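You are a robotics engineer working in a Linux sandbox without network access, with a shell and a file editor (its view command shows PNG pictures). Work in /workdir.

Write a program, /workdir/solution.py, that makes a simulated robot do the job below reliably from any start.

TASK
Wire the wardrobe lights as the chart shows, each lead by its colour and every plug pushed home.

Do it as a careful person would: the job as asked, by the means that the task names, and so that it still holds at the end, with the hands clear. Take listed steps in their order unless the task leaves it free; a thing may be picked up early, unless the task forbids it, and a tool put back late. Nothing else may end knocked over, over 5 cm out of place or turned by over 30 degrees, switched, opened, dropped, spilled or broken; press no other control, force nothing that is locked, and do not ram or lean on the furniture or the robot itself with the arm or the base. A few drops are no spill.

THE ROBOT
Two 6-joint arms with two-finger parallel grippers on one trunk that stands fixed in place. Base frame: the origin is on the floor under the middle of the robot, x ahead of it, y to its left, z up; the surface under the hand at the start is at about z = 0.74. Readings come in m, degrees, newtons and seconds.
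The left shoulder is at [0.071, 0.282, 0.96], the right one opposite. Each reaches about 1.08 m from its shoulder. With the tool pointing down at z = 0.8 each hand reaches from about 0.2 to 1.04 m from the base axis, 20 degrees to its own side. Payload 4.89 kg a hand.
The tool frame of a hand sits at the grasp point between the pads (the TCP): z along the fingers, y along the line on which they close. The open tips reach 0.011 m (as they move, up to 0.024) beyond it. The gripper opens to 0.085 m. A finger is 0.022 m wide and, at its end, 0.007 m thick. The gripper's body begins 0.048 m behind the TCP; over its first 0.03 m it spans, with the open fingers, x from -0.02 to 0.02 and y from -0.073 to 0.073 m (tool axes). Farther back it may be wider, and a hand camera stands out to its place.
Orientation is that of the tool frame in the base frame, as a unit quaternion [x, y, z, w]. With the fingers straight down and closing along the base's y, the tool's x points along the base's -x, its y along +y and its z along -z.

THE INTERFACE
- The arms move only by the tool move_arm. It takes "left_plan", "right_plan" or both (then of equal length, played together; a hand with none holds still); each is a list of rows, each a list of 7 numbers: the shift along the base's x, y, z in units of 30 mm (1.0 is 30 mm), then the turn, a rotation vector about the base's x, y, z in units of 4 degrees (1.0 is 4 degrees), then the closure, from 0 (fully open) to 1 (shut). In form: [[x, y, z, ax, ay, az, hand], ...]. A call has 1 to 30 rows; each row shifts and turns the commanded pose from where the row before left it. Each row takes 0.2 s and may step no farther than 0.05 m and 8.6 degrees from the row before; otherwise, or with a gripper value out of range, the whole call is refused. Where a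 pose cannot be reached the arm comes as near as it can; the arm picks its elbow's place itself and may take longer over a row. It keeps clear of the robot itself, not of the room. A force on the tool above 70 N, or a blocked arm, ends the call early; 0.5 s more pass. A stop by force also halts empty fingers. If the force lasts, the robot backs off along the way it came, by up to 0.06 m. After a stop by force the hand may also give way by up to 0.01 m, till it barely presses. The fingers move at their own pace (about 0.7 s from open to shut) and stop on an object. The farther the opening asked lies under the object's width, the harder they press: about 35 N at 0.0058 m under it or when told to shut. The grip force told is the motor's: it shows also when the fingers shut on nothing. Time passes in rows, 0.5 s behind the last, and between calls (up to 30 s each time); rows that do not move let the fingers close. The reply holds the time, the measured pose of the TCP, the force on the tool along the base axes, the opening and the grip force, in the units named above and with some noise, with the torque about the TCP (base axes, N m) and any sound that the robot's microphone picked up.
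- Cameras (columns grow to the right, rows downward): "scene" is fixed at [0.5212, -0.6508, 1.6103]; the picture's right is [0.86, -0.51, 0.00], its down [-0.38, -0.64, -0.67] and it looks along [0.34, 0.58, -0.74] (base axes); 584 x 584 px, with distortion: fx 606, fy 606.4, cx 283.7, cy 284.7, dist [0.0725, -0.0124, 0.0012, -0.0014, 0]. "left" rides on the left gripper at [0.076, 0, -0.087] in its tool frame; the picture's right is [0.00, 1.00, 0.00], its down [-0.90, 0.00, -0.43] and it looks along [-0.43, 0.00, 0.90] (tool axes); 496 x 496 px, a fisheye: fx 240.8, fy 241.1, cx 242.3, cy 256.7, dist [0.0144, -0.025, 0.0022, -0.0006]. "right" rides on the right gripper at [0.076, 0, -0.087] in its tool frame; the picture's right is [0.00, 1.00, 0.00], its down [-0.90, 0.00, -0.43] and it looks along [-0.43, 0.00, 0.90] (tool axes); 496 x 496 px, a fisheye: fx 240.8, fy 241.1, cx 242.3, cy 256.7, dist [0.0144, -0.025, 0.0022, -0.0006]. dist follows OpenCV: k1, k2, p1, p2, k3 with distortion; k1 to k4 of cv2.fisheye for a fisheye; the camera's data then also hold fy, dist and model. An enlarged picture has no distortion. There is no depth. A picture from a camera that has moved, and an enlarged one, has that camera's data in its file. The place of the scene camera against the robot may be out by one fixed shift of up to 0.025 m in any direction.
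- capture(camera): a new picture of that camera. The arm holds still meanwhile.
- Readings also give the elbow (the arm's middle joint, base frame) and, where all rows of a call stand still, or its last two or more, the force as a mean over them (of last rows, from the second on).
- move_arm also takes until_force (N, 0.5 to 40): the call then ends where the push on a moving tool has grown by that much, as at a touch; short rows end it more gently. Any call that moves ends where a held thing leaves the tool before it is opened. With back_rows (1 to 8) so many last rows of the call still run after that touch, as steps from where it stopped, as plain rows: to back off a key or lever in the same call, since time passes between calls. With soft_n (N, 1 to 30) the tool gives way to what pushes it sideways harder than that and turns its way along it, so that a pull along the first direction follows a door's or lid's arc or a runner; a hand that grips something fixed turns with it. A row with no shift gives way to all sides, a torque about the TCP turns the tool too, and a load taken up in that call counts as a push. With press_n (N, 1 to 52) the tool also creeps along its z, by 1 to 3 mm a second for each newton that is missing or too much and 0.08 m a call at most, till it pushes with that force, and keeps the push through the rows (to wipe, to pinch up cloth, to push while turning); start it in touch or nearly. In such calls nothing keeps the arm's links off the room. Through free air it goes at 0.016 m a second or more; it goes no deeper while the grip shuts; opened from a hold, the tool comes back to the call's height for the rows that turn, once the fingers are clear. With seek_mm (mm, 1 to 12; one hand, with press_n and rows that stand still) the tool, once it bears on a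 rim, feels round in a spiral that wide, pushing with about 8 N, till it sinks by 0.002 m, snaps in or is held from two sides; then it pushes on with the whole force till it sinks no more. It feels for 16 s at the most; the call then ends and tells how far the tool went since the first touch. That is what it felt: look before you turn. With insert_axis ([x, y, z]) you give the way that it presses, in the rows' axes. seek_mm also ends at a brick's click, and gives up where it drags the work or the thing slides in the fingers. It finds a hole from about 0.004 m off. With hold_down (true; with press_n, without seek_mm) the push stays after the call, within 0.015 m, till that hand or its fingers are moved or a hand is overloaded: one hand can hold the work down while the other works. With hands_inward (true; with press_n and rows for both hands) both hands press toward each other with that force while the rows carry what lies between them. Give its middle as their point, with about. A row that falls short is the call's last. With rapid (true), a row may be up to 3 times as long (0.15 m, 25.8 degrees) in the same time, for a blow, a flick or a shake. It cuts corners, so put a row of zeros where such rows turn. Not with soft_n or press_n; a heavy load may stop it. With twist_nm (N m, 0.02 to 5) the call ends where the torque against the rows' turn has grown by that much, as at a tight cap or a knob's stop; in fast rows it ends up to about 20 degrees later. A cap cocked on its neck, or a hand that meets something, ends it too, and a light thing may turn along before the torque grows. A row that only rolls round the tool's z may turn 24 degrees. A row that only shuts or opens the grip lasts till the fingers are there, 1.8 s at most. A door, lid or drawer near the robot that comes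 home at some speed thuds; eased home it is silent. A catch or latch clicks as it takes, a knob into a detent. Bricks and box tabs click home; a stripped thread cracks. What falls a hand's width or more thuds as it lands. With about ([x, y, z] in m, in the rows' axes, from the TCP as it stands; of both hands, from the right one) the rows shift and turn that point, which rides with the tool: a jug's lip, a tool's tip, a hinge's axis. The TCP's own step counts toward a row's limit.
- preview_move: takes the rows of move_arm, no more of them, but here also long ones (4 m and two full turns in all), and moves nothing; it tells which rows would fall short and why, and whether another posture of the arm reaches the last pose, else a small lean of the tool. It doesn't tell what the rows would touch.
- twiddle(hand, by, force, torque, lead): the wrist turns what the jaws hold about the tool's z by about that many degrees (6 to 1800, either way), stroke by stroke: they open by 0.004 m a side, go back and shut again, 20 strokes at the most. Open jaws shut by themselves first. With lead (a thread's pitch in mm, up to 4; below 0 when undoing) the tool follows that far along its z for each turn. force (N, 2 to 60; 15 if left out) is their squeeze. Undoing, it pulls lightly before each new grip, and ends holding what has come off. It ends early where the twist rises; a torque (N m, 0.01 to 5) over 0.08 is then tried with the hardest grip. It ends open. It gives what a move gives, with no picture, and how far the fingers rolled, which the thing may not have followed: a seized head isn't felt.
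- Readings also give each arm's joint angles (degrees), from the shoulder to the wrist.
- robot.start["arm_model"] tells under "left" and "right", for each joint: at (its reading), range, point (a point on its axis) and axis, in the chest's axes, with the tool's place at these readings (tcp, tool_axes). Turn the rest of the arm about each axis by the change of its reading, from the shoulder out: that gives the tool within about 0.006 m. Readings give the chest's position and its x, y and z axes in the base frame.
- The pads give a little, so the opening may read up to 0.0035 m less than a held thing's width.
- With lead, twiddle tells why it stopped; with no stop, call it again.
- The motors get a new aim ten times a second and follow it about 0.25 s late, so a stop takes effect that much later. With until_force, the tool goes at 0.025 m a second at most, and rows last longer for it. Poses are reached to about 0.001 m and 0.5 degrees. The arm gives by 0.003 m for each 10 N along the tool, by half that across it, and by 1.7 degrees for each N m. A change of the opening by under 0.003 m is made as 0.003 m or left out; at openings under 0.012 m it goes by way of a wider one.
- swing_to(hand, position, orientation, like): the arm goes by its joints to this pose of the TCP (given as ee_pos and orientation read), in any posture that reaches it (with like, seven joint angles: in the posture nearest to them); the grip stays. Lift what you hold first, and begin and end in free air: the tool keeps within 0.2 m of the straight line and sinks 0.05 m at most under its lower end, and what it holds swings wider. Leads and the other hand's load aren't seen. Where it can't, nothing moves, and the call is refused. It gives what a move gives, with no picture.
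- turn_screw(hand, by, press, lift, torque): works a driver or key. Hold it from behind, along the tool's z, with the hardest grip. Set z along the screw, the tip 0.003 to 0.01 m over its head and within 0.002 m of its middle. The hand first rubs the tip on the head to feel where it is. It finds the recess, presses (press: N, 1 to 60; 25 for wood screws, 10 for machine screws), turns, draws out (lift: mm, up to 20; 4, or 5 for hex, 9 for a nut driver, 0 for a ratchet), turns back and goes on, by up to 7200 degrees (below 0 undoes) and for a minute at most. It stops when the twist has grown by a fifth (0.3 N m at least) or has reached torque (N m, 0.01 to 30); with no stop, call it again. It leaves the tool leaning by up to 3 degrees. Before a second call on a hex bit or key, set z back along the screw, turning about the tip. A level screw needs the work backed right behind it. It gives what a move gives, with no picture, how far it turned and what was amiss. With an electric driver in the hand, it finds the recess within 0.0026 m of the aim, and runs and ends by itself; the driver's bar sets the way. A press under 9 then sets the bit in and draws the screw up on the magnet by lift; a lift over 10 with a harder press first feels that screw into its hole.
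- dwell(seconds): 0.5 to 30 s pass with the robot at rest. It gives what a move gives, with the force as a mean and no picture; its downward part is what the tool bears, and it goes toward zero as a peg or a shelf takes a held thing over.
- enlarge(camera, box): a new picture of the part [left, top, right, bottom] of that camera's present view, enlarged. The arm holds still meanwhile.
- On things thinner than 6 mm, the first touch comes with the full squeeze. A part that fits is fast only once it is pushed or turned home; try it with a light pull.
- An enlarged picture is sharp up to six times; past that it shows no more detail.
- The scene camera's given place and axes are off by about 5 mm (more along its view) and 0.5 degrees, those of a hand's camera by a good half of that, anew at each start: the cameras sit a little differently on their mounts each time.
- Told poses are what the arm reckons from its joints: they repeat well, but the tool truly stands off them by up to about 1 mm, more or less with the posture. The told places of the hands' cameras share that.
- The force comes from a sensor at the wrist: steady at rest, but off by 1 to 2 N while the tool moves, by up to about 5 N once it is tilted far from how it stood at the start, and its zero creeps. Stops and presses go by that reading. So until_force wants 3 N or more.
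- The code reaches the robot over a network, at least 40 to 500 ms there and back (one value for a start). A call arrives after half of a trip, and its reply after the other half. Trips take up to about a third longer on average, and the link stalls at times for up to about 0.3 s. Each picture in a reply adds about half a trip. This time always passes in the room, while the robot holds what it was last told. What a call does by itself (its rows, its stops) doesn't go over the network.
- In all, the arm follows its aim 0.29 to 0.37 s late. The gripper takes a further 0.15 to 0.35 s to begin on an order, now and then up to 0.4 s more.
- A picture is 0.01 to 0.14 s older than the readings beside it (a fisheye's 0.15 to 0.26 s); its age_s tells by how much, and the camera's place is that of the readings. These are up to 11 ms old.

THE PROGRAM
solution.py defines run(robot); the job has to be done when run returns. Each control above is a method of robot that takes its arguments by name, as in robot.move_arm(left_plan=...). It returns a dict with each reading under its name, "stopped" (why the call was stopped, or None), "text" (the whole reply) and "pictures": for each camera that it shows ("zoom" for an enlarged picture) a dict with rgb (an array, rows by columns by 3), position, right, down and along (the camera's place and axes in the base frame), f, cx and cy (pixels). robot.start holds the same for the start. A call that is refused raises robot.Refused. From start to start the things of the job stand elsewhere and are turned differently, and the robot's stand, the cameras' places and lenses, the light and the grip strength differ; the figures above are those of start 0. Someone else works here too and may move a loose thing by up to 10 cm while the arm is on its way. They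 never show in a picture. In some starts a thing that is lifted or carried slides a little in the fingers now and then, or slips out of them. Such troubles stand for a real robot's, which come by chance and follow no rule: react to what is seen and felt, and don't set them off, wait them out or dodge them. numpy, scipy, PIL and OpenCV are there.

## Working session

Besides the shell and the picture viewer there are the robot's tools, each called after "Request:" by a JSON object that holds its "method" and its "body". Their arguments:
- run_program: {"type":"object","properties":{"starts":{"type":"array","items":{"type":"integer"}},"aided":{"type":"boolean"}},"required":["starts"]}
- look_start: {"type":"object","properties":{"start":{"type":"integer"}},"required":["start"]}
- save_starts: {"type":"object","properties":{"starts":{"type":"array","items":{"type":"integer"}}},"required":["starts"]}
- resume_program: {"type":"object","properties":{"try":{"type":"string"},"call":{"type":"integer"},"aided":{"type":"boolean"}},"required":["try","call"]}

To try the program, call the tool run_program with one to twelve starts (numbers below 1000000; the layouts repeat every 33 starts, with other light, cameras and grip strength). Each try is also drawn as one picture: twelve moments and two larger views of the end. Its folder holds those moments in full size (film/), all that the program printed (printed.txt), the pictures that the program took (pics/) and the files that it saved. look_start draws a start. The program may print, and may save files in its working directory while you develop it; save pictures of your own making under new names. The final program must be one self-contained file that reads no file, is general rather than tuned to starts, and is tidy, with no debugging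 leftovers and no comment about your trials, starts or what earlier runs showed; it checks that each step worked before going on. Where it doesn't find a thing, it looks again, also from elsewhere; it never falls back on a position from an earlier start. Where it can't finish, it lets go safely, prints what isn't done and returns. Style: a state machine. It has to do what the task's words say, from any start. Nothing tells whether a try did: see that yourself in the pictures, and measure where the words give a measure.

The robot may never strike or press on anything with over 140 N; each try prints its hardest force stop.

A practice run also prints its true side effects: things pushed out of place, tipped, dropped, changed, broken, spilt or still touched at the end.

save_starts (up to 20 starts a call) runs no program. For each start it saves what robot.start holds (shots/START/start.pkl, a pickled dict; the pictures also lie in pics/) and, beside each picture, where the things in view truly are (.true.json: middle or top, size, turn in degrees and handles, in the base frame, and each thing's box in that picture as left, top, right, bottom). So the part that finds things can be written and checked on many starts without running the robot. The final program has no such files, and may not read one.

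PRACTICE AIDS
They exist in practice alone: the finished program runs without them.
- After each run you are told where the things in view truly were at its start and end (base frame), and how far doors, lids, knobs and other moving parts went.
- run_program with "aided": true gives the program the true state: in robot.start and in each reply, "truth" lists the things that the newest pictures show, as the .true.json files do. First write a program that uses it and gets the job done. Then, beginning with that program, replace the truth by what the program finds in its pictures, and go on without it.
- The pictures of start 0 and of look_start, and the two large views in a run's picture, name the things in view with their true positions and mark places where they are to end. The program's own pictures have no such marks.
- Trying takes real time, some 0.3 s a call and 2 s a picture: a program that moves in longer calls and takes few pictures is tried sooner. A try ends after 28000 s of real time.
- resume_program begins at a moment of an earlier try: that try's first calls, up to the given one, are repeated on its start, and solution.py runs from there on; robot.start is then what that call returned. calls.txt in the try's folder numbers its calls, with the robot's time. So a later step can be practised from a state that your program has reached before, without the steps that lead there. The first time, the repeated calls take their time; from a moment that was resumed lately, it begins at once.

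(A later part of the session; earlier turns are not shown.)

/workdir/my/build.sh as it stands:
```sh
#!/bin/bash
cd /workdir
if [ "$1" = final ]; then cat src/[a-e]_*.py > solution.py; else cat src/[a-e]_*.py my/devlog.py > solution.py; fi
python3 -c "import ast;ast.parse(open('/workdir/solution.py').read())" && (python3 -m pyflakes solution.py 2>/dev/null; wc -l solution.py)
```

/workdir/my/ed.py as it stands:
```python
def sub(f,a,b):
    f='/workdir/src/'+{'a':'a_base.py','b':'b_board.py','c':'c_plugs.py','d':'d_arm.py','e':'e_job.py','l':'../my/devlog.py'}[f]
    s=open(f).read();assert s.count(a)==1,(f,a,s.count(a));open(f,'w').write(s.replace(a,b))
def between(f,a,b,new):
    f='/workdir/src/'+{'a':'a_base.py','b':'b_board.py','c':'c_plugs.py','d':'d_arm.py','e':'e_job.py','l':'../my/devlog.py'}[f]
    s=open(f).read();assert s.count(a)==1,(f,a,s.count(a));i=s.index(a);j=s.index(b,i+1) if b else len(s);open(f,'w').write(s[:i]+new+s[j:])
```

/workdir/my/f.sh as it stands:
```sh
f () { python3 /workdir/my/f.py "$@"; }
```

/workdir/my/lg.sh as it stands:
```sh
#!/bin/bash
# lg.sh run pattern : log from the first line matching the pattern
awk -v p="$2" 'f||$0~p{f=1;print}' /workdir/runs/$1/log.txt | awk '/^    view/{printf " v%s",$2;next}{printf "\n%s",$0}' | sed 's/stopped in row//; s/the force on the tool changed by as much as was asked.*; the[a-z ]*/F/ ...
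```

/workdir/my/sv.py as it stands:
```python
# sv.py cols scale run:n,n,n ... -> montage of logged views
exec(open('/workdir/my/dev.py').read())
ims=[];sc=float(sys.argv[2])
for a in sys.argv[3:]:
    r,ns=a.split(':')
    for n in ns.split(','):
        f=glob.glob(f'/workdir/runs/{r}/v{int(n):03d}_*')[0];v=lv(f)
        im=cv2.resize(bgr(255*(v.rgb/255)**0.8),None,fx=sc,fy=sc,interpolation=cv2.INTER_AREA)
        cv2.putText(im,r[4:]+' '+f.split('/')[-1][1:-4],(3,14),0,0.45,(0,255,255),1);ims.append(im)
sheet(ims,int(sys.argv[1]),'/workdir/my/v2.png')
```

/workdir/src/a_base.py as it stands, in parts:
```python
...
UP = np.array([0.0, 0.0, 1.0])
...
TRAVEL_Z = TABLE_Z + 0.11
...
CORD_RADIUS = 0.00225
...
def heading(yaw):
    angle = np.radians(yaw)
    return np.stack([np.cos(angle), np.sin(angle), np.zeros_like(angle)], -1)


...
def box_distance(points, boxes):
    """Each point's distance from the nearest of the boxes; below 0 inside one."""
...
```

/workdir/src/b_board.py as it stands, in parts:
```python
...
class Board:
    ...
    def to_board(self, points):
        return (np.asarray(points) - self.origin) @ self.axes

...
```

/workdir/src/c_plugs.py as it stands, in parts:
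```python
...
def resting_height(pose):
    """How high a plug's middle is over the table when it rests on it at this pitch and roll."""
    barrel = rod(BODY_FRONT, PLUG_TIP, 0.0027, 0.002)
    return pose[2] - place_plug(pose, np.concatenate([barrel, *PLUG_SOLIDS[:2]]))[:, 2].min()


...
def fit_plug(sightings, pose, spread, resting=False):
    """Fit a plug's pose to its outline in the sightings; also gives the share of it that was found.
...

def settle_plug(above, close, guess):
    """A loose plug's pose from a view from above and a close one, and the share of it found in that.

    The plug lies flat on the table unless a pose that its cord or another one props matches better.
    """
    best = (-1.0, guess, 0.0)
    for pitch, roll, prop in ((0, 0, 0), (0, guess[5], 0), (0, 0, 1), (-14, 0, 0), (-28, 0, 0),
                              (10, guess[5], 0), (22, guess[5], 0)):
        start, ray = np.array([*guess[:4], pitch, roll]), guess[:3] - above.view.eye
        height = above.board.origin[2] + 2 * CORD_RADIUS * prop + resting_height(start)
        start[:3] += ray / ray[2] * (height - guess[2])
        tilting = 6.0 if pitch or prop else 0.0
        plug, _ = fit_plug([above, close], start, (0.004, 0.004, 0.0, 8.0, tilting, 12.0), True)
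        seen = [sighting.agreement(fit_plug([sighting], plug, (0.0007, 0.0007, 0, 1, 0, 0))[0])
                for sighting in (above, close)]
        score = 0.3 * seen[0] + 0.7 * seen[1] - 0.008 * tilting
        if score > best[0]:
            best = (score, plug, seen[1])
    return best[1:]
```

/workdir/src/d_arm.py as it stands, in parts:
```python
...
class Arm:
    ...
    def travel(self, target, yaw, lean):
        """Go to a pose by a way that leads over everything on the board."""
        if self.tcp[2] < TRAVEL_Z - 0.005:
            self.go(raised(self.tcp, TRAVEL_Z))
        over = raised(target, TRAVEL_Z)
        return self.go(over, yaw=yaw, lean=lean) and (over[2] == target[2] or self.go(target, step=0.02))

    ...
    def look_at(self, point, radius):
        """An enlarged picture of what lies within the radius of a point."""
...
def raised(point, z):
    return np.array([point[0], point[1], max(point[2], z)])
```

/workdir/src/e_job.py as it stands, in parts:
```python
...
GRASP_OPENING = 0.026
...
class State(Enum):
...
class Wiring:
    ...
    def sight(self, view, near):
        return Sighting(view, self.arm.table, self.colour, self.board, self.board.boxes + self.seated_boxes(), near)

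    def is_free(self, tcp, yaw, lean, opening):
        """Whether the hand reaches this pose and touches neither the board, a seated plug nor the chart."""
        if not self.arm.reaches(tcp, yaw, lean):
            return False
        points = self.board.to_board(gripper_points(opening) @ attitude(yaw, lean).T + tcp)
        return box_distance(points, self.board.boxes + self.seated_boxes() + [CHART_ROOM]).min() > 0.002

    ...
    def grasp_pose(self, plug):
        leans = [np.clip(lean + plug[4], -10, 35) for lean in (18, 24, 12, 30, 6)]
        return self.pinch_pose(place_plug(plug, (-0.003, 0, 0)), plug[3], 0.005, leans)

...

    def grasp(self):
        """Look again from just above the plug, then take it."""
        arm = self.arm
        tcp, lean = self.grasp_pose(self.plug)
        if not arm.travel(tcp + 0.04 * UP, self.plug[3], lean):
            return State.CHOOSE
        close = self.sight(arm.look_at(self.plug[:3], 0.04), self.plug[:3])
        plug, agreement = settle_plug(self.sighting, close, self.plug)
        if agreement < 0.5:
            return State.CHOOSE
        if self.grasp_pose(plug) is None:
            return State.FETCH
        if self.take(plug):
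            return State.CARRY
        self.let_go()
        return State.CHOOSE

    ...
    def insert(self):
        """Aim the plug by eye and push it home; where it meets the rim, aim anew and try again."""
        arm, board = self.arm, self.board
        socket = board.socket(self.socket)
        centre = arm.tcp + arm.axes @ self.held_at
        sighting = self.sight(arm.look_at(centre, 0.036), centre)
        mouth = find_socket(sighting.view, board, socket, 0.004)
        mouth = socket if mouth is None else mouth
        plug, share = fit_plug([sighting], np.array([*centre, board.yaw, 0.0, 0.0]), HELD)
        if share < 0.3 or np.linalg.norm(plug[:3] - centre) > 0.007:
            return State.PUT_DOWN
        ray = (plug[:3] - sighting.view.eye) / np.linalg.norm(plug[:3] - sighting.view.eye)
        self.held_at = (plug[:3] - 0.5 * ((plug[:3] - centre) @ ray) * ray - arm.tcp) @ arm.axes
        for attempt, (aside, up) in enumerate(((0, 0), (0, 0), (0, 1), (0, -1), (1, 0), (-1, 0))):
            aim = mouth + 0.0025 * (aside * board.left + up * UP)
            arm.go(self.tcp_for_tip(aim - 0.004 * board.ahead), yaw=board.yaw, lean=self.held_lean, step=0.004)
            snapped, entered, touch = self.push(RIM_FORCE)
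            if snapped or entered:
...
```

```bash
cd /workdir && my/lg.sh 013_start32 "confirm" 60 230
```

```text
confirm yellow s7 try0 t=0 call=0 v1
 fit 1 [ -18.1 -216.7 30. ] [0.2 0. 5.5] 0.98 err [-0.8 0.5 2.7] -87 tilt 98
reseat yellow s7 try1 t=760 call=2
 push False -19.2:7 -19.1:10 -18.9:16 -18.7:23 -18.6:28 -18.5:31 -18.2:39 -19.3:-1 [ 0.9 0.6 -0.7]
confirm yellow s7 try1 t=782 call=16 v2
 fit 1 [ -17.9 -217. 30. ] [-0.7 0. -5.1] 0.95 err [0.4 0.2 1.7] -54 tilt 97
unplug yellow s7 try2 t=784 call=18
put_down yellow s7 try2 t=796 call=24
 STOP 4 (right hand): F[1.2, 0.0, 1.2]
search yellow s7 try3 t=809 call=29 v3
 spotted [array([ -75.2, -172.4, -50. ])]
inspect yellow s7 try3 t=812 call=31 v4
 fit 1 [ -75.4 -172.5 6.5] [-53.8 0. 0. ] 0.94 err [ 0.1 -0.1 0.2] 0 tilt 90
grasp yellow s7 try3 t=814 call=33 v5
 fit 2 [ -75.2 -171.6 9.9] [-53.1 -18.2 0.4] 0.94 err [0.3 0.8 3.6] 1 tilt 90
 w 0.0132 at [ -75.6 -169.3 31.6] -53 0 [3.9 0.3 5. ]
carry yellow s7 try3 t=827 call=39
 w 0.0132 at [ -44.5 -216.9 49.8] 0 18 [0.4 0.6 0.9]
insert yellow s7 try3 t=838 call=42 v6
 INHAND true-est [ 0.4 -0.4 -0.6] -1.0 119
 mouth None
 fit 1 [ -35.7 -216.4 32.5] [-0.3 0. 0. ] 0.38 err [-0.4 0.9 3.2] 1 tilt 119
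 AFTER true-est [-0.2 -0.9 -2.8]
 push False -2.1:0 0.1:1 1.5:0 3.6:2 3.5:10 3.6:14 3.5:18 3.6:26 2.3:0 [ 0. -0.3 0.3]
 AFTER true-est [ 3.4 -0.9 -5.3]
 push False -2.8:1 -0.8:1 -0.0:4 -0.1:10 -0.0:17 -0.1:23 -0.6:1 [-0.8 0.2 -0.8]
 AFTER true-est [ 3.4 -0.9 -5.3]
 push False -1.5:-1 0.3:0 0.3:4 0.3:13 0.2:18 0.3:24 0.3:0 [-0.3 0.1 0.4]
 AFTER true-est [ 3.4 -0.9 -5.3]
 push True -1.8:0 0.2:0 1.1:4 2.3:4 2.9:8 3.0:16 3.0:20 3.0:25 3.4:34 3.6:36 5.4:37 6.2:37 8.4:40 10.0:40 11.1:41 13.0:42 13.0:48 11.5:3 [-2.7 0.6 -9.7]
confirm yellow s7 try3 t=911 call=93 v7
 fit 1 [ -14. -217. 30.] [-0.3 0. 0. ] 0.0 err [74.3 -8.8 23.7] 49 tilt 90 v8
 fit 1 [ -14. -217. 30.] [-0.3 0. 0. ] 0.0 err [74.3 -8.8 23.7] 49 tilt 90
search yellow s7 try4 t=915 call=97 v9
 spotted [array([ -91. , -204.4, -50. ])]
inspect yellow s7 try4 t=918 call=99 v10
 fit 1 [ -88.1 -208.7 6.5] [-49.6 0. -0.2] 0.96 err [ 0.2 -0.2 0.2] -1 tilt 90
grasp yellow s7 try4 t=921 call=101 v11
 fit 2 [ -88. -207.7 6.6] [-49.9 0. 0.8] 0.9 err [0.4 0.8 0.2] -1 tilt 90
 w 0.0129 at [ -94.6 -199.8 28. ] -50 18 [0.9 0.5 1.2]
carry yellow s7 try4 t=933 call=107
 w 0.0129 at [ -45.8 -216.8 51.7] 0 18 [0.4 0.7 0.5]
insert yellow s7 try4 t=943 call=110 v12
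 INHAND true-est [0.1 0.6 0. ] -1.0 90
 mouth [-0. -0.3 0.3]
 fit 1 [ -35.4 -216.7 30.6] [-0.3 0. 0. ] 1.0 err [-0.1 -0.4 0.3] 1 tilt 90
 AFTER true-est [ 0.1 0.4 -0.2]
 push True -2.0:1 -0.6:0 1.4:2 2.6:5 3.3:7 4.3:11 5.1:14 6.0:18 10.1:14! 10.1:26 10.2:-3 [ 3.2 0.4 -0.6]
confirm yellow s7 try4 t=964 call=125 v13
 fit 1 [ -13.8 -216.9 30. ] [-0. 0. 2.6] 0.98 err [-0.5 0.2 -0.3] -0 tilt 90
real 0 {0, 1, 2, 3, 4, 5, 6, 7}
```

View /workdir/runs/013_start32/film.png

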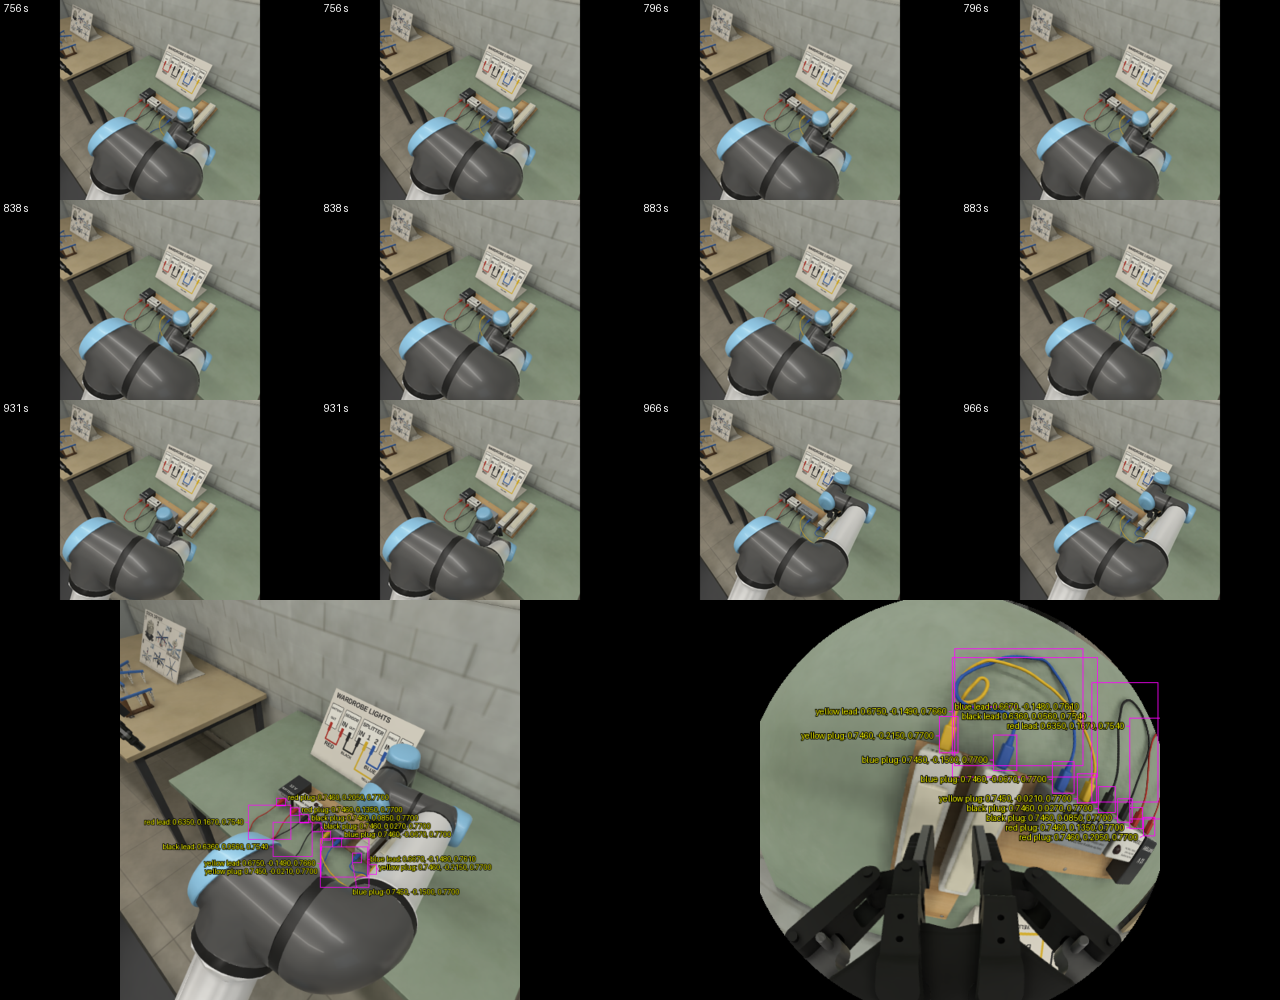

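```bash
cd /workdir && cat > /tmp/e2.py <<'E'
exec(open('my/ed.py').read())
between('c','def settle_plug(above, close, guess):',None,'''def settle_plug(sightings, guess):
    """A loose plug's pose from views of it, the first from above, and how well it agrees with the last.

    The plug lies flat on the table unless a pose that its cord or another one props matches better.
    """
    above, best = sightings[0], (-1.0, guess, 0.0)
    weights = np.array([0.5] + [1.0] * (len(sightings) - 1)) / (len(sightings) - 0.5)
    for pitch, roll, prop in ((0, 0, 0), (0, guess[5], 0), (0, 0, 1), (-14, 0, 0), (-28, 0, 0),
                              (10, guess[5], 0), (22, guess[5], 0)):
        start, ray = np.array([*guess[:4], pitch, roll]), guess[:3] - above.view.eye
        height = above.board.origin[2] + 2 * CORD_RADIUS * prop + resting_height(start)
        start[:3] += ray / ray[2] * (height - guess[2])
        tilting = 6.0 if pitch or prop else 0.0
        plug, _ = fit_plug(sightings, start, (0.004, 0.004, 0.0, 8.0, tilting, 12.0), True)
        seen = [sighting.agreement(fit_plug([sighting], plug, (0.0007, 0.0007, 0, 1, 0, 0))[0])
                for sighting in sightings]
        score = seen @ weights - 0.008 * tilting
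        if score > best[0]:
            best = (score, plug, seen[-1])
    return best[1:]


''')
between('e','    def grasp(self):','        if agreement < 0.5:','''    def grasp(self):
        """Look at the plug from one side, where its pitch shows, and from just above; then take it."""
        arm, middle, yaw = self.arm, self.plug[:3], self.plug[3]
        tcp, lean = self.grasp_pose(self.plug)
        sides = sorted((raised(tcp + aside * heading(yaw + 90), TRAVEL_Z) for aside in (0.09, -0.09)),
                       key=lambda place: -box_distance(self.board.to_board(place), self.board.boxes))
        places = [(place, 0.055) for place in sides if self.is_free(place, yaw, lean, GRASP_OPENING)][:1]
        sightings = [self.sighting]
        for place, radius in places + [(tcp + 0.04 * UP, 0.04)]:
            if not arm.travel(place, yaw, lean):
                return State.CHOOSE
            sightings.append(self.sight(arm.look_at(middle, radius), middle))
        plug, agreement = settle_plug(sightings, self.plug)
''')
sub('e','if share < 0.3 or np.linalg.norm','if share < 0.5 - 0.05 * self.misses or np.linalg.norm')
E
python3 /tmp/e2.py && my/build.sh && tail -c 300 src/c_plugs.py | cat -A | tail -5; head -3 src/d_arm.py
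```

```text
1452 solution.py
        if score > best[0]:$
            best = (score, plug, seen[-1])$
    return best[1:]$
$
$
# ---------------------------------------------------------------- the arms

STILL = (np.zeros(3), np.zeros(3))
```

Request:
{"method": "run_program", "body": {"starts": [32,29,8,16,0,4,5,6,7,9,11,15], "aided": true}}

```text
start 32: the program ran to its end; ended at 886 s after 469 calls; force stops 0; side effects: none; picture: runs/014_start32/film.png
truly, at the start (base frame, m): red lead middle [0.805, 0.359, 0.743]; red plug middle [0.908, 0.44, 0.746], turned -85.0 degrees; red plug middle [0.922, 0.297, 0.746], turned -85.0 degrees; black lead middle [0.555, 0.308, 0.742]; black plug middle [0.64, 0.409, 0.746], turned -73.0 degrees; black plug middle [0.681, 0.271, 0.746], turned -73.0 degrees; yellow lead middle [0.787, -0.366, 0.743]; yellow plug middle [0.911, -0.312, 0.746], turned -99.0 degrees; yellow plug middle [0.881, -0.452, 0.746], turned -98.0 degrees; blue lead middle [0.777, -0.335, 0.744]; blue plug middle [0.89, -0.269, 0.746], turned -93.0 degrees; blue plug middle [0.884, -0.413, 0.746], turned -94.0 degrees
truly, at the end (base frame, m): red lead middle [0.635, 0.168, 0.754]; red plug middle [0.746, 0.205, 0.77], turned -90.0 degrees; red plug middle [0.746, 0.135, 0.77], turned -90.0 degrees; black lead middle [0.635, 0.057, 0.754]; black plug middle [0.746, 0.085, 0.77], turned -90.0 degrees; black plug middle [0.746, 0.027, 0.77], turned -90.0 degrees; yellow lead middle [0.67, -0.164, 0.758]; yellow plug middle [0.745, -0.021, 0.77], turned -88.0 degrees; yellow plug middle [0.746, -0.215, 0.77], turned -90.0 degrees; blue lead middle [0.673, -0.118, 0.772]; blue plug middle [0.746, -0.067, 0.77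], turned 90.0 degrees; blue plug middle [0.746, -0.15, 0.77], turned -90.0 degrees
All eight plugs are home.

start 29: the program ran to its end; ended at 639 s after 349 calls; force stops 0; side effects: none; picture: runs/014_start29/film.png
truly, at the start (base frame, m): red lead middle [0.724, 0.511, 0.743]; red plug middle [0.813, 0.607, 0.746], turned -76.0 degrees; red plug middle [0.848, 0.468, 0.746], turned -76.0 degrees; black lead middle [0.49, 0.406, 0.741]; black plug middle [0.609, 0.462, 0.746], turned -98.0 degrees; black plug middle [0.59, 0.32, 0.746], turned -97.0 degrees; yellow lead middle [0.498, -0.144, 0.742]; yellow plug middle [0.614, -0.081, 0.746], turned -95.0 degrees; yellow plug middle [0.603, -0.224, 0.746], turned -95.0 degrees; blue lead middle [0.933, -0.206, 0.743]; blue plug middle [1.071, -0.17, 0.746], turned -116.0 degrees; blue plug middle [1.007, -0.299, 0.746], turned -116.0 degrees
truly, at the end (base frame, m): red lead middle [0.585, 0.266, 0.753]; red plug middle [0.696, 0.305, 0.77], turned -89.0 degrees; red plug middle [0.696, 0.235, 0.77], turned -90.0 degrees; black lead middle [0.586, 0.151, 0.754]; black plug middle [0.696, 0.185, 0.77], turned -89.0 degrees; black plug middle [0.696, 0.127, 0.77], turned -90.0 degrees; yellow lead middle [0.591, -0.017, 0.753]; yellow plug middle [0.696, 0.08, 0.77], turned -90.0 degrees; yellow plug middle [0.696, -0.115, 0.77], turned -90.0 degrees; blue lead middle [0.587, -0.031, 0.755]; blue plug middle [0.696, 0.033, 0.77], turned -90.0 degrees; blue plug middle [0.696, -0.05, 0.77], turned -90.0 degrees
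All eight plugs are home.

start 8: the program ran to its end; ended at 708 s after 339 calls; force stops 0; side effects: none; picture: runs/014_start8/film.png
truly, at the start (base frame, m): red lead middle [0.932, 0.271, 0.743]; red plug middle [1.043, 0.309, 0.746], turned -96.0 degrees; red plug middle [1.028, 0.165, 0.746], turned -96.0 degrees; black lead middle [0.674, 0.292, 0.743]; black plug middle [0.793, 0.348, 0.746], turned -98.0 degrees; black plug middle [0.773, 0.206, 0.746], turned -98.0 degrees; yellow lead middle [0.717, -0.353, 0.744]; yellow plug middle [0.765, -0.231, 0.746], turned -55.0 degrees; yellow plug middle [0.849, -0.348, 0.747], turned -55.0 degrees; blue lead middle [0.843, -0.384, 0.743]; blue plug middle [0.965, -0.336, 0.746], turned -102.0 degrees; blue plug middle [0.936, -0.477, 0.746], turned -102.0 degrees
truly, at the end (base frame, m): red lead middle [0.688, 0.144, 0.754]; red plug middle [0.796, 0.155, 0.77], turned -90.0 degrees; red plug middle [0.796, 0.085, 0.77], turned -90.0 degrees; black lead middle [0.685, 0.002, 0.754]; black plug middle [0.796, 0.035, 0.77], turned -90.0 degrees; black plug middle [0.796, -0.023, 0.77], turned -90.0 degrees; yellow lead middle [0.693, -0.172, 0.753]; yellow plug middle [0.795, -0.07, 0.77], turned -89.0 degrees; yellow plug middle [0.796, -0.265, 0.77], turned -90.0 degrees; blue lead middle [0.685, -0.156, 0.754]; blue plug middle [0.796, -0.117, 0.77], turned -90.0 degrees; blue plug middle [0.796, -0.2, 0.77], turned -90.0 degrees
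All eight plugs are home.

start 16: the program ran to its end; ended at 627 s after 324 calls; force stops 0; side effects: none; picture: runs/014_start16/film.png
truly, at the start (base frame, m): red lead middle [0.859, 0.219, 0.743]; red plug middle [0.888, 0.281, 0.746], turned -51.0 degrees; red plug middle [0.979, 0.169, 0.746], turned -51.0 degrees; black lead middle [0.587, 0.29, 0.741]; black plug middle [0.67, 0.393, 0.746], turned -72.0 degrees; black plug middle [0.714, 0.256, 0.746], turned -72.0 degrees; yellow lead middle [0.663, -0.412, 0.743]; yellow plug middle [0.783, -0.356, 0.746], turned -98.0 degrees; yellow plug middle [0.763, -0.499, 0.746], turned -98.0 degrees; blue lead middle [0.892, -0.388, 0.743]; blue plug middle [1.022, -0.362, 0.746], turned -112.0 degrees; blue plug middle [0.968, -0.496, 0.746], turned -112.0 degrees
truly, at the end (base frame, m): red lead middle [0.732, 0.162, 0.753]; red plug middle [0.795, 0.155, 0.769], turned -90.0 degrees; red plug middle [0.796, 0.085, 0.77], turned -90.0 degrees; black lead middle [0.686, 0.002, 0.754]; black plug middle [0.796, 0.035, 0.77], turned -90.0 degrees; black plug middle [0.796, -0.023, 0.77], turned -90.0 degrees; yellow lead middle [0.691, -0.167, 0.753]; yellow plug middle [0.796, -0.07, 0.77], turned -90.0 degrees; yellow plug middle [0.796, -0.265, 0.77], turned -90.0 degrees; blue lead middle [0.685, -0.156, 0.754]; blue plug middle [0.795, -0.117, 0.769], turned -90.0 degrees; blue plug middle [0.796, -0.2, 0.77], turned -90.0 degrees
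All eight plugs are home.

start 0: the program ran to its end; ended at 674 s after 321 calls; force stops 0; side effects: none; picture: runs/014_start0/film.png
truly, at the start (base frame, m): red lead middle [0.796, 0.483, 0.743]; red plug middle [0.888, 0.577, 0.746], turned -78.0 degrees; red plug middle [0.919, 0.437, 0.746], turned -78.0 degrees; black lead middle [0.668, 0.406, 0.743]; black plug middle [0.787, 0.463, 0.747], turned -98.0 degrees; black plug middle [0.768, 0.32, 0.746], turned -98.0 degrees; yellow lead middle [0.592, -0.195, 0.741]; yellow plug middle [0.717, -0.152, 0.746], turned -104.0 degrees; yellow plug middle [0.682, -0.292, 0.746], turned -104.0 degrees; blue lead middle [0.871, -0.404, 0.743]; blue plug middle [0.951, -0.3, 0.746], turned -71.0 degrees; blue plug middle [0.999, -0.436, 0.746], turned -71.0 degrees
truly, at the end (base frame, m): red lead middle [0.685, 0.217, 0.754]; red plug middle [0.796, 0.255, 0.77], turned -90.0 degrees; red plug middle [0.796, 0.185, 0.77], turned -90.0 degrees; black lead middle [0.685, 0.106, 0.754]; black plug middle [0.796, 0.135, 0.77], turned -90.0 degrees; black plug middle [0.796, 0.077, 0.77], turned -90.0 degrees; yellow lead middle [0.691, -0.067, 0.753]; yellow plug middle [0.796, 0.03, 0.77], turned -90.0 degrees; yellow plug middle [0.796, -0.165, 0.77], turned -90.0 degrees; blue lead middle [0.685, -0.057, 0.754]; blue plug middle [0.796, -0.017, 0.77], turned -90.0 degrees; blue plug middle [0.796, -0.1, 0.77], turned -90.0 degrees
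All eight plugs are home.

start 4: the program ran to its end; ended at 601 s after 321 calls; force stops 0; side effects: none; picture: runs/014_start4/film.png
truly, at the start (base frame, m): red lead middle [0.839, 0.482, 0.743]; red plug middle [0.971, 0.482, 0.746], turned -123.0 degrees; red plug middle [0.892, 0.362, 0.746], turned -123.0 degrees; black lead middle [0.584, 0.286, 0.743]; black plug middle [0.653, 0.398, 0.746], turned -65.0 degrees; black plug middle [0.714, 0.268, 0.746], turned -65.0 degrees; yellow lead middle [0.528, -0.233, 0.74]; yellow plug middle [0.649, -0.181, 0.746], turned -100.0 degrees; yellow plug middle [0.625, -0.322, 0.746], turned -100.0 degrees; blue lead middle [0.956, -0.256, 0.743]; blue plug middle [1.096, -0.25, 0.746], turned -126.0 degrees; blue plug middle [1.011, -0.366, 0.746], turned -126.0 degrees
truly, at the end (base frame, m): red lead middle [0.635, 0.217, 0.754]; red plug middle [0.746, 0.255, 0.77], turned -90.0 degrees; red plug middle [0.746, 0.185, 0.77], turned -90.0 degrees; black lead middle [0.636, 0.102, 0.754]; black plug middle [0.746, 0.135, 0.77], turned -90.0 degrees; black plug middle [0.746, 0.077, 0.77], turned -90.0 degrees; yellow lead middle [0.641, -0.068, 0.753]; yellow plug middle [0.746, 0.03, 0.77], turned -90.0 degrees; yellow plug middle [0.746, -0.165, 0.77], turned -90.0 degrees; blue lead middle [0.65, -0.084, 0.761]; blue plug middle [0.745, -0.017, 0.77], turned 91.0 degrees; blue plug middle [0.746, -0.1, 0.77], turned 90.0 degrees
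All eight plugs are home.

start 5: the program ran to its end; ended at 653 s after 343 calls; force stops 0; side effects: none; picture: runs/014_start5/film.png
truly, at the start (base frame, m): red lead middle [0.853, 0.352, 0.743]; red plug middle [0.949, 0.442, 0.746], turned -80.0 degrees; red plug middle [0.974, 0.301, 0.746], turned -80.0 degrees; black lead middle [0.662, 0.437, 0.743]; black plug middle [0.793, 0.429, 0.746], turned -127.0 degrees; black plug middle [0.707, 0.313, 0.746], turned -127.0 degrees; yellow lead middle [0.629, -0.29, 0.743]; yellow plug middle [0.708, -0.184, 0.746], turned -70.0 degrees; yellow plug middle [0.757, -0.32, 0.746], turned -70.0 degrees; blue lead middle [0.952, -0.393, 0.743]; blue plug middle [1.043, -0.297, 0.746], turned -77.0 degrees; blue plug middle [1.076, -0.437, 0.746], turned -77.0 degrees
truly, at the end (base frame, m): red lead middle [0.635, 0.167, 0.754]; red plug middle [0.746, 0.205, 0.77], turned -90.0 degrees; red plug middle [0.746, 0.135, 0.77], turned -90.0 degrees; black lead middle [0.636, 0.053, 0.754]; black plug middle [0.746, 0.085, 0.77], turned -90.0 degrees; black plug middle [0.746, 0.027, 0.77], turned -90.0 degrees; yellow lead middle [0.642, -0.119, 0.752]; yellow plug middle [0.746, -0.02, 0.77], turned -90.0 degrees; yellow plug middle [0.746, -0.215, 0.77], turned -90.0 degrees; blue lead middle [0.645, -0.089, 0.759]; blue plug middle [0.745, -0.067, 0.769], turned 90.0 degrees; blue plug middle [0.746, -0.15, 0.77], turned 89.0 degrees
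All eight plugs are home.

start 6: the program ran to its end; ended at 743 s after 322 calls; force stops 0; side effects: none; picture: runs/014_start6/film.png
truly, at the start (base frame, m): red lead middle [0.909, 0.374, 0.743]; red plug middle [1.036, 0.411, 0.746], turned -107.0 degrees; red plug middle [0.994, 0.273, 0.746], turned -107.0 degrees; black lead middle [0.704, 0.16, 0.743]; black plug middle [0.78, 0.268, 0.746], turned -68.0 degrees; black plug middle [0.834, 0.134, 0.746], turned -68.0 degrees; yellow lead middle [0.642, -0.271, 0.741]; yellow plug middle [0.772, -0.25, 0.746], turned -114.0 degrees; yellow plug middle [0.713, -0.382, 0.746], turned -114.0 degrees; blue lead middle [0.979, -0.373, 0.743]; blue plug middle [1.107, -0.335, 0.746], turned -106.0 degrees; blue plug middle [1.063, -0.472, 0.746], turned -107.0 degrees
truly, at the end (base frame, m): red lead middle [0.735, 0.117, 0.754]; red plug middle [0.846, 0.155, 0.77], turned -90.0 degrees; red plug middle [0.846, 0.085, 0.77], turned -90.0 degrees; black lead middle [0.736, 0.001, 0.754]; black plug middle [0.846, 0.035, 0.77], turned -90.0 degrees; black plug middle [0.846, -0.023, 0.77], turned -90.0 degrees; yellow lead middle [0.741, -0.167, 0.753]; yellow plug middle [0.846, -0.07, 0.77], turned -90.0 degrees; yellow plug middle [0.846, -0.265, 0.77], turned -90.0 degrees; blue lead middle [0.735, -0.156, 0.755]; blue plug middle [0.846, -0.117, 0.77], turned -90.0 degrees; blue plug middle [0.846, -0.2, 0.77], turned -90.0 degrees
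All eight plugs are home.

start 7: the program ran to its end; ended at 669 s after 326 calls; force stops 0; side effects: none; picture: runs/014_start7/film.png
truly, at the start (base frame, m): red lead middle [0.787, 0.327, 0.743]; red plug middle [0.838, 0.449, 0.746], turned -56.0 degrees; red plug middle [0.919, 0.33, 0.746], turned -56.0 degrees; black lead middle [0.604, 0.212, 0.743]; black plug middle [0.657, 0.333, 0.746], turned -57.0 degrees; black plug middle [0.736, 0.213, 0.746], turned -57.0 degrees; yellow lead middle [0.609, -0.297, 0.743]; yellow plug middle [0.701, -0.203, 0.746], turned -78.0 degrees; yellow plug middle [0.732, -0.343, 0.746], turned -78.0 degrees; blue lead middle [0.799, -0.503, 0.743]; blue plug middle [0.849, -0.381, 0.746], turned -55.0 degrees; blue plug middle [0.931, -0.499, 0.746], turned -55.0 degrees
truly, at the end (base frame, m): red lead middle [0.635, 0.167, 0.754]; red plug middle [0.746, 0.205, 0.77], turned -90.0 degrees; red plug middle [0.746, 0.135, 0.77], turned -90.0 degrees; black lead middle [0.636, 0.052, 0.754]; black plug middle [0.746, 0.085, 0.77], turned -90.0 degrees; black plug middle [0.746, 0.027, 0.77], turned -90.0 degrees; yellow lead middle [0.641, -0.117, 0.753]; yellow plug middle [0.746, -0.02, 0.77], turned -90.0 degrees; yellow plug middle [0.746, -0.215, 0.77], turned -91.0 degrees; blue lead middle [0.635, -0.106, 0.754]; blue plug middle [0.745, -0.067, 0.769], turned -90.0 degrees; blue plug middle [0.745, -0.15, 0.769], turned -90.0 degrees
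All eight plugs are home.

start 9: the program ran to its end; ended at 621 s after 322 calls; force stops 0; side effects: none; picture: runs/014_start9/film.png
truly, at the start (base frame, m): red lead middle [0.807, 0.514, 0.743]; red plug middle [0.921, 0.58, 0.746], turned -93.0 degrees; red plug middle [0.913, 0.436, 0.746], turned -93.0 degrees; black lead middle [0.649, 0.255, 0.743]; black plug middle [0.729, 0.359, 0.746], turned -70.0 degrees; black plug middle [0.777, 0.224, 0.746], turned -70.0 degrees; yellow lead middle [0.658, -0.287, 0.743]; yellow plug middle [0.777, -0.232, 0.746], turned -99.0 degrees; yellow plug middle [0.756, -0.375, 0.746], turned -99.0 degrees; blue lead middle [0.844, -0.357, 0.743]; blue plug middle [0.909, -0.242, 0.746], turned -63.0 degrees; blue plug middle [0.975, -0.37, 0.746], turned -63.0 degrees
truly, at the end (base frame, m): red lead middle [0.685, 0.217, 0.754]; red plug middle [0.796, 0.255, 0.77], turned -89.0 degrees; red plug middle [0.796, 0.185, 0.77], turned -90.0 degrees; black lead middle [0.686, 0.101, 0.754]; black plug middle [0.796, 0.135, 0.77], turned -90.0 degrees; black plug middle [0.796, 0.077, 0.77], turned -90.0 degrees; yellow lead middle [0.691, -0.067, 0.753]; yellow plug middle [0.796, 0.03, 0.77], turned -90.0 degrees; yellow plug middle [0.796, -0.165, 0.77], turned -90.0 degrees; blue lead middle [0.685, -0.057, 0.755]; blue plug middle [0.796, -0.017, 0.77], turned -90.0 degrees; blue plug middle [0.796, -0.1, 0.77], turned -90.0 degrees
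All eight plugs are home.

start 11: the program ran to its end; ended at 729 s after 323 calls; force stops 0; side effects: none; picture: runs/014_start11/film.png
truly, at the start (base frame, m): red lead middle [0.945, 0.366, 0.745]; red plug middle [0.996, 0.395, 0.746], turned -70.0 degrees; red plug middle [1.045, 0.259, 0.746], turned -70.0 degrees; black lead middle [0.75, 0.41, 0.743]; black plug middle [0.881, 0.414, 0.746], turned -122.0 degrees; black plug middle [0.806, 0.291, 0.746], turned -122.0 degrees; yellow lead middle [0.712, -0.328, 0.743]; yellow plug middle [0.77, -0.21, 0.746], turned -59.0 degrees; yellow plug middle [0.843, -0.334, 0.747], turned -59.0 degrees; blue lead middle [0.924, -0.282, 0.743]; blue plug middle [1.058, -0.229, 0.746], turned -117.0 degrees; blue plug middle [0.993, -0.357, 0.746], turned -117.0 degrees
truly, at the end (base frame, m): red lead middle [0.786, 0.283, 0.757]; red plug middle [0.846, 0.255, 0.77], turned -91.0 degrees; red plug middle [0.846, 0.185, 0.77], turned -90.0 degrees; black lead middle [0.735, 0.103, 0.754]; black plug middle [0.846, 0.135, 0.77], turned -91.0 degrees; black plug middle [0.846, 0.077, 0.77], turned -90.0 degrees; yellow lead middle [0.741, -0.067, 0.753]; yellow plug middle [0.846, 0.03, 0.77], turned -90.0 degrees; yellow plug middle [0.846, -0.165, 0.77], turned -91.0 degrees; blue lead middle [0.748, -0.091, 0.757]; blue plug middle [0.846, -0.017, 0.77], turned -91.0 degrees; blue plug middle [0.846, -0.1, 0.77], turned -91.0 degrees
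All eight plugs are home.

start 15: the program ran to its end; ended at 659 s after 322 calls; force stops 0; side effects: none; picture: runs/014_start15/film.png
truly, at the start (base frame, m): red lead middle [0.861, 0.45, 0.743]; red plug middle [0.971, 0.521, 0.746], turned -90.0 degrees; red plug middle [0.971, 0.377, 0.746], turned -90.0 degrees; black lead middle [0.708, 0.418, 0.743]; black plug middle [0.831, 0.466, 0.746], turned -102.0 degrees; black plug middle [0.801, 0.325, 0.746], turned -102.0 degrees; yellow lead middle [0.677, -0.289, 0.743]; yellow plug middle [0.738, -0.172, 0.746], turned -61.0 degrees; yellow plug middle [0.808, -0.298, 0.746], turned -61.0 degrees; blue lead middle [0.997, -0.381, 0.743]; blue plug middle [1.113, -0.318, 0.746], turned -95.0 degrees; blue plug middle [1.102, -0.462, 0.746], turned -95.0 degrees
truly, at the end (base frame, m): red lead middle [0.735, 0.166, 0.754]; red plug middle [0.846, 0.205, 0.77], turned -90.0 degrees; red plug middle [0.846, 0.135, 0.769], turned -90.0 degrees; black lead middle [0.735, 0.059, 0.755]; black plug middle [0.845, 0.085, 0.771], turned -90.0 degrees; black plug middle [0.846, 0.027, 0.77], turned -90.0 degrees; yellow lead middle [0.741, -0.117, 0.753]; yellow plug middle [0.846, -0.02, 0.77], turned -90.0 degrees; yellow plug middle [0.846, -0.215, 0.77], turned -90.0 degrees; blue lead middle [0.735, -0.106, 0.755]; blue plug middle [0.846, -0.067, 0.77], turned -90.0 degrees; blue plug middle [0.846, -0.15, 0.77], turned -90.0 degrees
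All eight plugs are home.
```

```bash
cd /workdir && . my/f.sh && f '014_*' | grep -v "|bring_f v[0-9]* pinch \[[^]]*\] 0.00[23][0-9]* \[[^]]*\]$" | cut -c1-260 | head -70
```

```text
== 014_start0 rea 843 clock 673.7
  clean 8
== 014_start11 rea 871 clock 728.7
  clean 8
== 014_start15 rea 849 clock 659.0
  clean 8
== 014_start16 rea 819 clock 627.1
  clean 8
== 014_start29 rea 826 clock 638.9
  sea yellow s7 try2 t=211 v28 [[-108 ,-312,-60 ]] |inspect v29 |grasp v30 v31 |carry |insert v32 PT! |confirm v33 |reseat PF |confirm v34
  sea blue s6 try2 t=545 v58 [[-36,-361,-50 ]] |inspect v59 |grasp v60 v61 |carry |insert v62 PF PT! |confirm v63
  clean 6
== 014_start32 rea 1240 clock 886.3
  sea yellow s4 try1 t=198 v24 [[-61 ,-318,10 ],[17,-437,-10 ]] |inspect v25 |grasp v26 v27 |carry STOP |put_dow
  sea yellow s7 try3 t=285 v34 [[-31 ,-326,-50 ]] |inspect v35
  sea blue s5 try1 t=291 v36 [[-7,-260 ,-80 ],[-25 ,-310,-30 ]] |inspect v37 |fetch v38 pinch [ 80. -57] 0.0028 [ -38 -147 26]
  sea blue s5 try2 t=330 v39 [[-34,-350,-10 ],[-82,-354,-40 ]] |inspect v40 |grasp v41 v42 |carry |insert v43 PF PF PT! |confirm v44
  sea blue s6 try3 t=427 v45 [[-81 ,-324,-50 ]] |inspect v46
  sea yellow s7 try4 t=590 v61 [[-105 ,-322,-70 ]] |inspect v62 |fetch v63 pinch None 0.0255 [-149 -244 110. ]
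  sea yellow s7 try5 t=614 v64 [[-103 ,-320,-70 ]] |inspect v65 |grasp v66 v67 STOP w=0.0255
  sea yellow s7 try6 t=635 v68 [[-105 ,-318,-70 ]] |inspect v69 |fetch v70 pinch [100. -65] 0.0031 [-164 -213 26]
  sea yellow s7 try7 t=665 v71 [[-99,-242,-50 ]] |inspect v72 |fetch v73 pinch [ 92. 314] 0.0031 [-175 -165 25]
  sea yellow s7 try8 t=694 v74 [[-139,-192,-60 ]] |inspect v75 |grasp v76 v77 STOP w=0.0263
  sea blue s6 try4 t=716 v78 [[-119,-192,-50 ]] |inspect v79 |fetch v80 pinch [ 36. 319] 0.0031 [-173 -142 25] STOP
  clean 7
== 014_start4 rea 798 clock 600.9
  clean 8
== 014_start5 rea 861 clock 652.7
  sea yellow s7 try2 t=226 v28 [[-16,-288,-40 ]] |inspect v29 |fetch v30 pinch [ 28. 319] 0.0033 [ -58 -252 25]
  clean 8
== 014_start6 rea 886 clock 742.9
  clean 8
== 014_start7 rea 853 clock 668.7
  clean 8
== 014_start8 rea 896 clock 707.7
  sea yellow s7 try2 t=102 v16 [[28,-281,-10 ]] |inspect v17 |fetch v18 pinch [ 28. 334] 0.0028 [ -34 -263 27]
  clean 8
== 014_start9 rea 809 clock 621.1
  clean 8
```

```bash
cd /workdir && grep -h "fit 2" runs/014_*/log.txt | python3 -c "
import sys,re,numpy as np
R=[]
for l in sys.stdin:
    n=[float(x) for x in re.findall(r'-?\d+\.?\d*',l[9:])]
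    if len(n)==12: R.append(n)
    if len(n)==12 and (abs(n[4]-(n[11]-90))>3 or abs(n[4])>3 or n[6]<0.7 or np.hypot(n[7],n[8])>2): print(l.rstrip())
R=np.array(R);print(len(R),np.percentile(np.hypot(R[:,7],R[:,8]),[50,90,100]),np.percentile(R[:,6],[0,10,50]))
"; grep -h "INHAND" runs/014_*/log.txt | awk '{print $NF}' | sort -n | uniq -c | tr '\n' ' '
```

```text
    fit 2 [ -88.3 -264.2    6.5] [30.8  0.   0. ] 1.0 err [-2.5 -0.6  0.3] -0 tilt 90
    fit 2 [ -45.5 -243.2    6.8] [-21.9   0.    4.1] 1.0 err [-1.4  1.9  0.5] 0 tilt 90
    fit 2 [ -58.  -297.9    6.6] [-10.3   0.    1.9] 1.0 err [-1.5  1.4  0.4] -0 tilt 90
    fit 2 [ -58.3 -361.7    6.6] [-71.9   0.    1.2] 1.0 err [0.4 2.6 0.4] 0 tilt 90
    fit 2 [-34.8 384.6   7.2] [53.9  3.3 -2.6] 0.99 err [ 0.3  0.3 -0.7] 1 tilt 90
    fit 2 [-39.5 404.5   6.5] [46.2  0.  -0. ] 1.0 err [-2.  -0.7 -0.7] 0 tilt 90
    fit 2 [-117.9  322.7    6.6] [65.2  0.  -1.2] 0.97 err [0.5 2.1 0.2] 0 tilt 90
    fit 2 [ -34.2 -350.4    7.5] [ -7.4   0.  -17.6] 1.0 err [ 1.  -0.3 -1.8] 179 tilt 86
    fit 2 [ -80.  -237.1    6.7] [115.4   0.   -2.6] 1.0 err [ 1.6 -1.8  0.3] -1 tilt 90
    fit 2 [  -4.6 -380.     6.6] [34.7  0.   1.3] 1.0 err [ 0.2  1.5 -1.1] -179 tilt 84
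    fit 2 [ -41.7 -325.7    6.5] [43.3  0.   0. ] 1.0 err [ 0.1 -0.2  0.3] -180 tilt 94
    fit 2 [-116.8 -218.8    6.6] [-91.2   0.    1. ] 0.99 err [ 1.6  1.3 -0.6] 180 tilt 85
99 [0.80622577 1.75942845 2.63058929] [0.84 0.99 1.  ]
      1 83       1 85       1 86       1 88       1 89      82 90       1 91       4 92       2 93       1 94       1 97 
```

```bash
cd /workdir && my/lg.sh 014_start32 "grasp yellow s4 try1" 12 200; python3 my/sv.py 5 0.5 014_start32:25,27,28,35,37,46,62,67,69,72,75,77,79,81,82
```

```text
grasp yellow s4 try1 t=204 call=106 v26 v27
 fit 2 [ -60.2 -317.1 6.5] [10.6 0. 0.7] 1.0 err [0.1 0.1 0.2] -0 tilt 90
 w 0.0129 at [ -69.8 -318.6 27.9] 11 18 [0.7 0.9 0.6]
carry yellow s4 try1 t=217 call=114
 STOP 1 (right hand): F[0.4, 0.5, 1.5]
 w 0.0132 at [ -70.2 -318.5 29.7] 11 18 [0.4 0.5 1.5]
put_down yellow s4 try1 t=218 call=115
search yellow s4 try2 t=223 call=118 v28
 spotted [array([ -57. , -316.2, 10. ]), array([ 19.4, -437.9, -10. ])]
inspect yellow s4 try2 t=225 call=120 v29
 fit 1 [ -56.6 -317.4 6.6] [ 6.7 0. -1.1] 0.94 err [-0.3 -0.2 0.2] -0 tilt 90
```

View /workdir/my/v2.png

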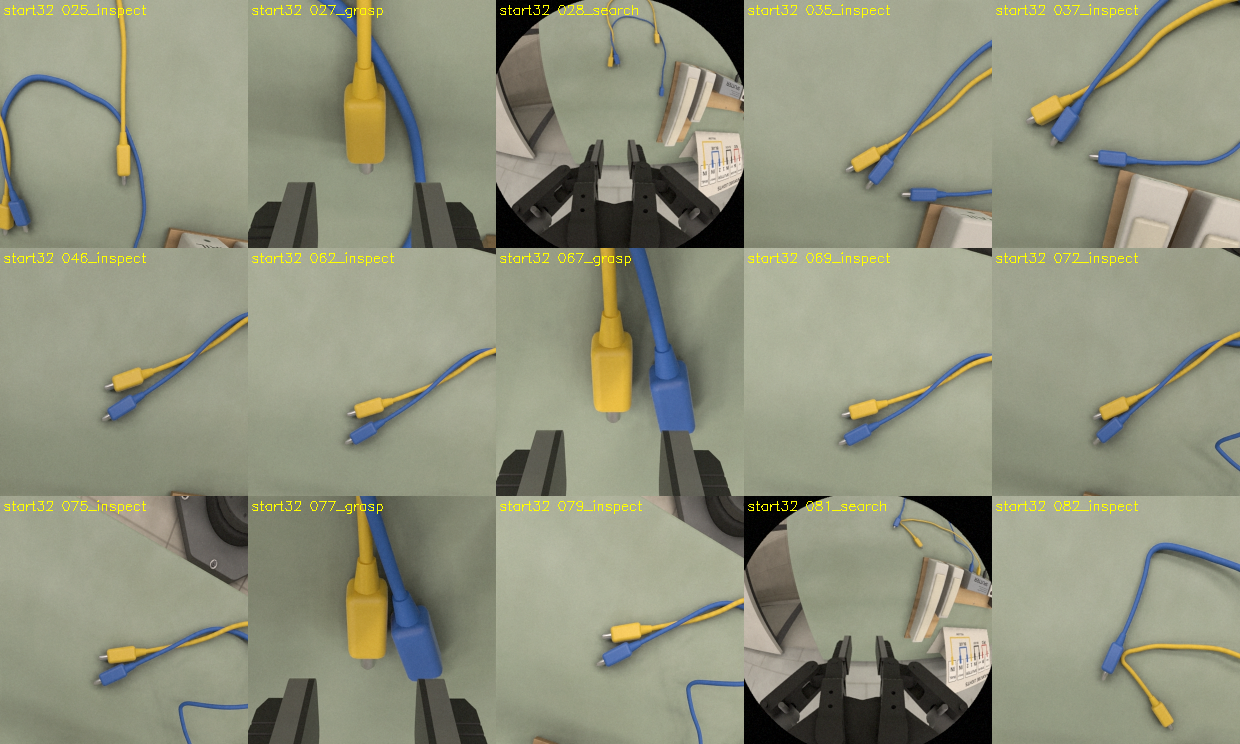

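```bash
cd /workdir && cat src/[a-e]_*.py > /tmp/final.py && awk 'length>115{print FILENAME":"FNR": "length}' src/*.py; python3 - <<'E'
import ast,re,collections
s=open('/tmp/final.py').read();t=ast.parse(s)
words=collections.Counter(re.findall(r'[A-Za-z_]\w*',s))
names=set()
for n in ast.walk(t):
    if isinstance(n,(ast.FunctionDef,ast.ClassDef)): names.add(n.name)
    if isinstance(n,ast.Name) and isinstance(n.ctx,ast.Store): names.add(n.id)
    if isinstance(n,ast.Attribute) and isinstance(n.ctx,ast.Store): names.add(n.attr)
    if isinstance(n,ast.arg): names.add(n.arg)
print('once:',sorted(n for n in names if words[n]<2))
attrs=collections.Counter(n.attr for n in ast.walk(t) if isinstance(n,ast.Attribute) and isinstance(n.ctx,ast.Load))
print('stored only:',{n.attr for n in ast.walk(t) if isinstance(n,ast.Attribute) and isinstance(n.ctx,ast.Store) and not attrs[n.attr]})
print('no doc:',[n.name for n in ast.walk(t) if isinstance(n,(ast.FunctionDef,ast.ClassDef)) and not ast.get_docstring(n) and n.end_lineno-n.lineno>7])
E
grep -n "#" /tmp/final.py | grep -v -- "-----"
```

```text
src/b_board.py:85: 118
src/c_plugs.py:96: 118
src/e_job.py:88: 116
src/e_job.py:294: 117
src/e_job.py:520: 118
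once: ['__post_init__', 'bring_forward', 'calibrate', 'carry', 'choose', 'confirm', 'fetch', 'finish', 'grasp', 'insert', 'inspect', 'reseat', 'review', 'search', 'survey', 'unplug']
stored only: set()
no doc: ['Board', 'State', '__init__', 'project', '__init__', 'read_chart']
22:# A plug, measured along its axis from its middle.
29:# The board, in its own frame: x into the devices from their faces, y to the left, z from the table.
44:# The gripper and the arm.
470:# A plug's pose is (x, y, z, yaw, pitch, roll); its barrel points along its own x.
806:# Where a hand looks over its side of the table from: ahead and aside of the board, and its lean.
809:# How far each part of a plug's pose may lie from what is expected.
1244:                # The picture gave only the plug's line of sight; the touch tells where on it the plug is.
```

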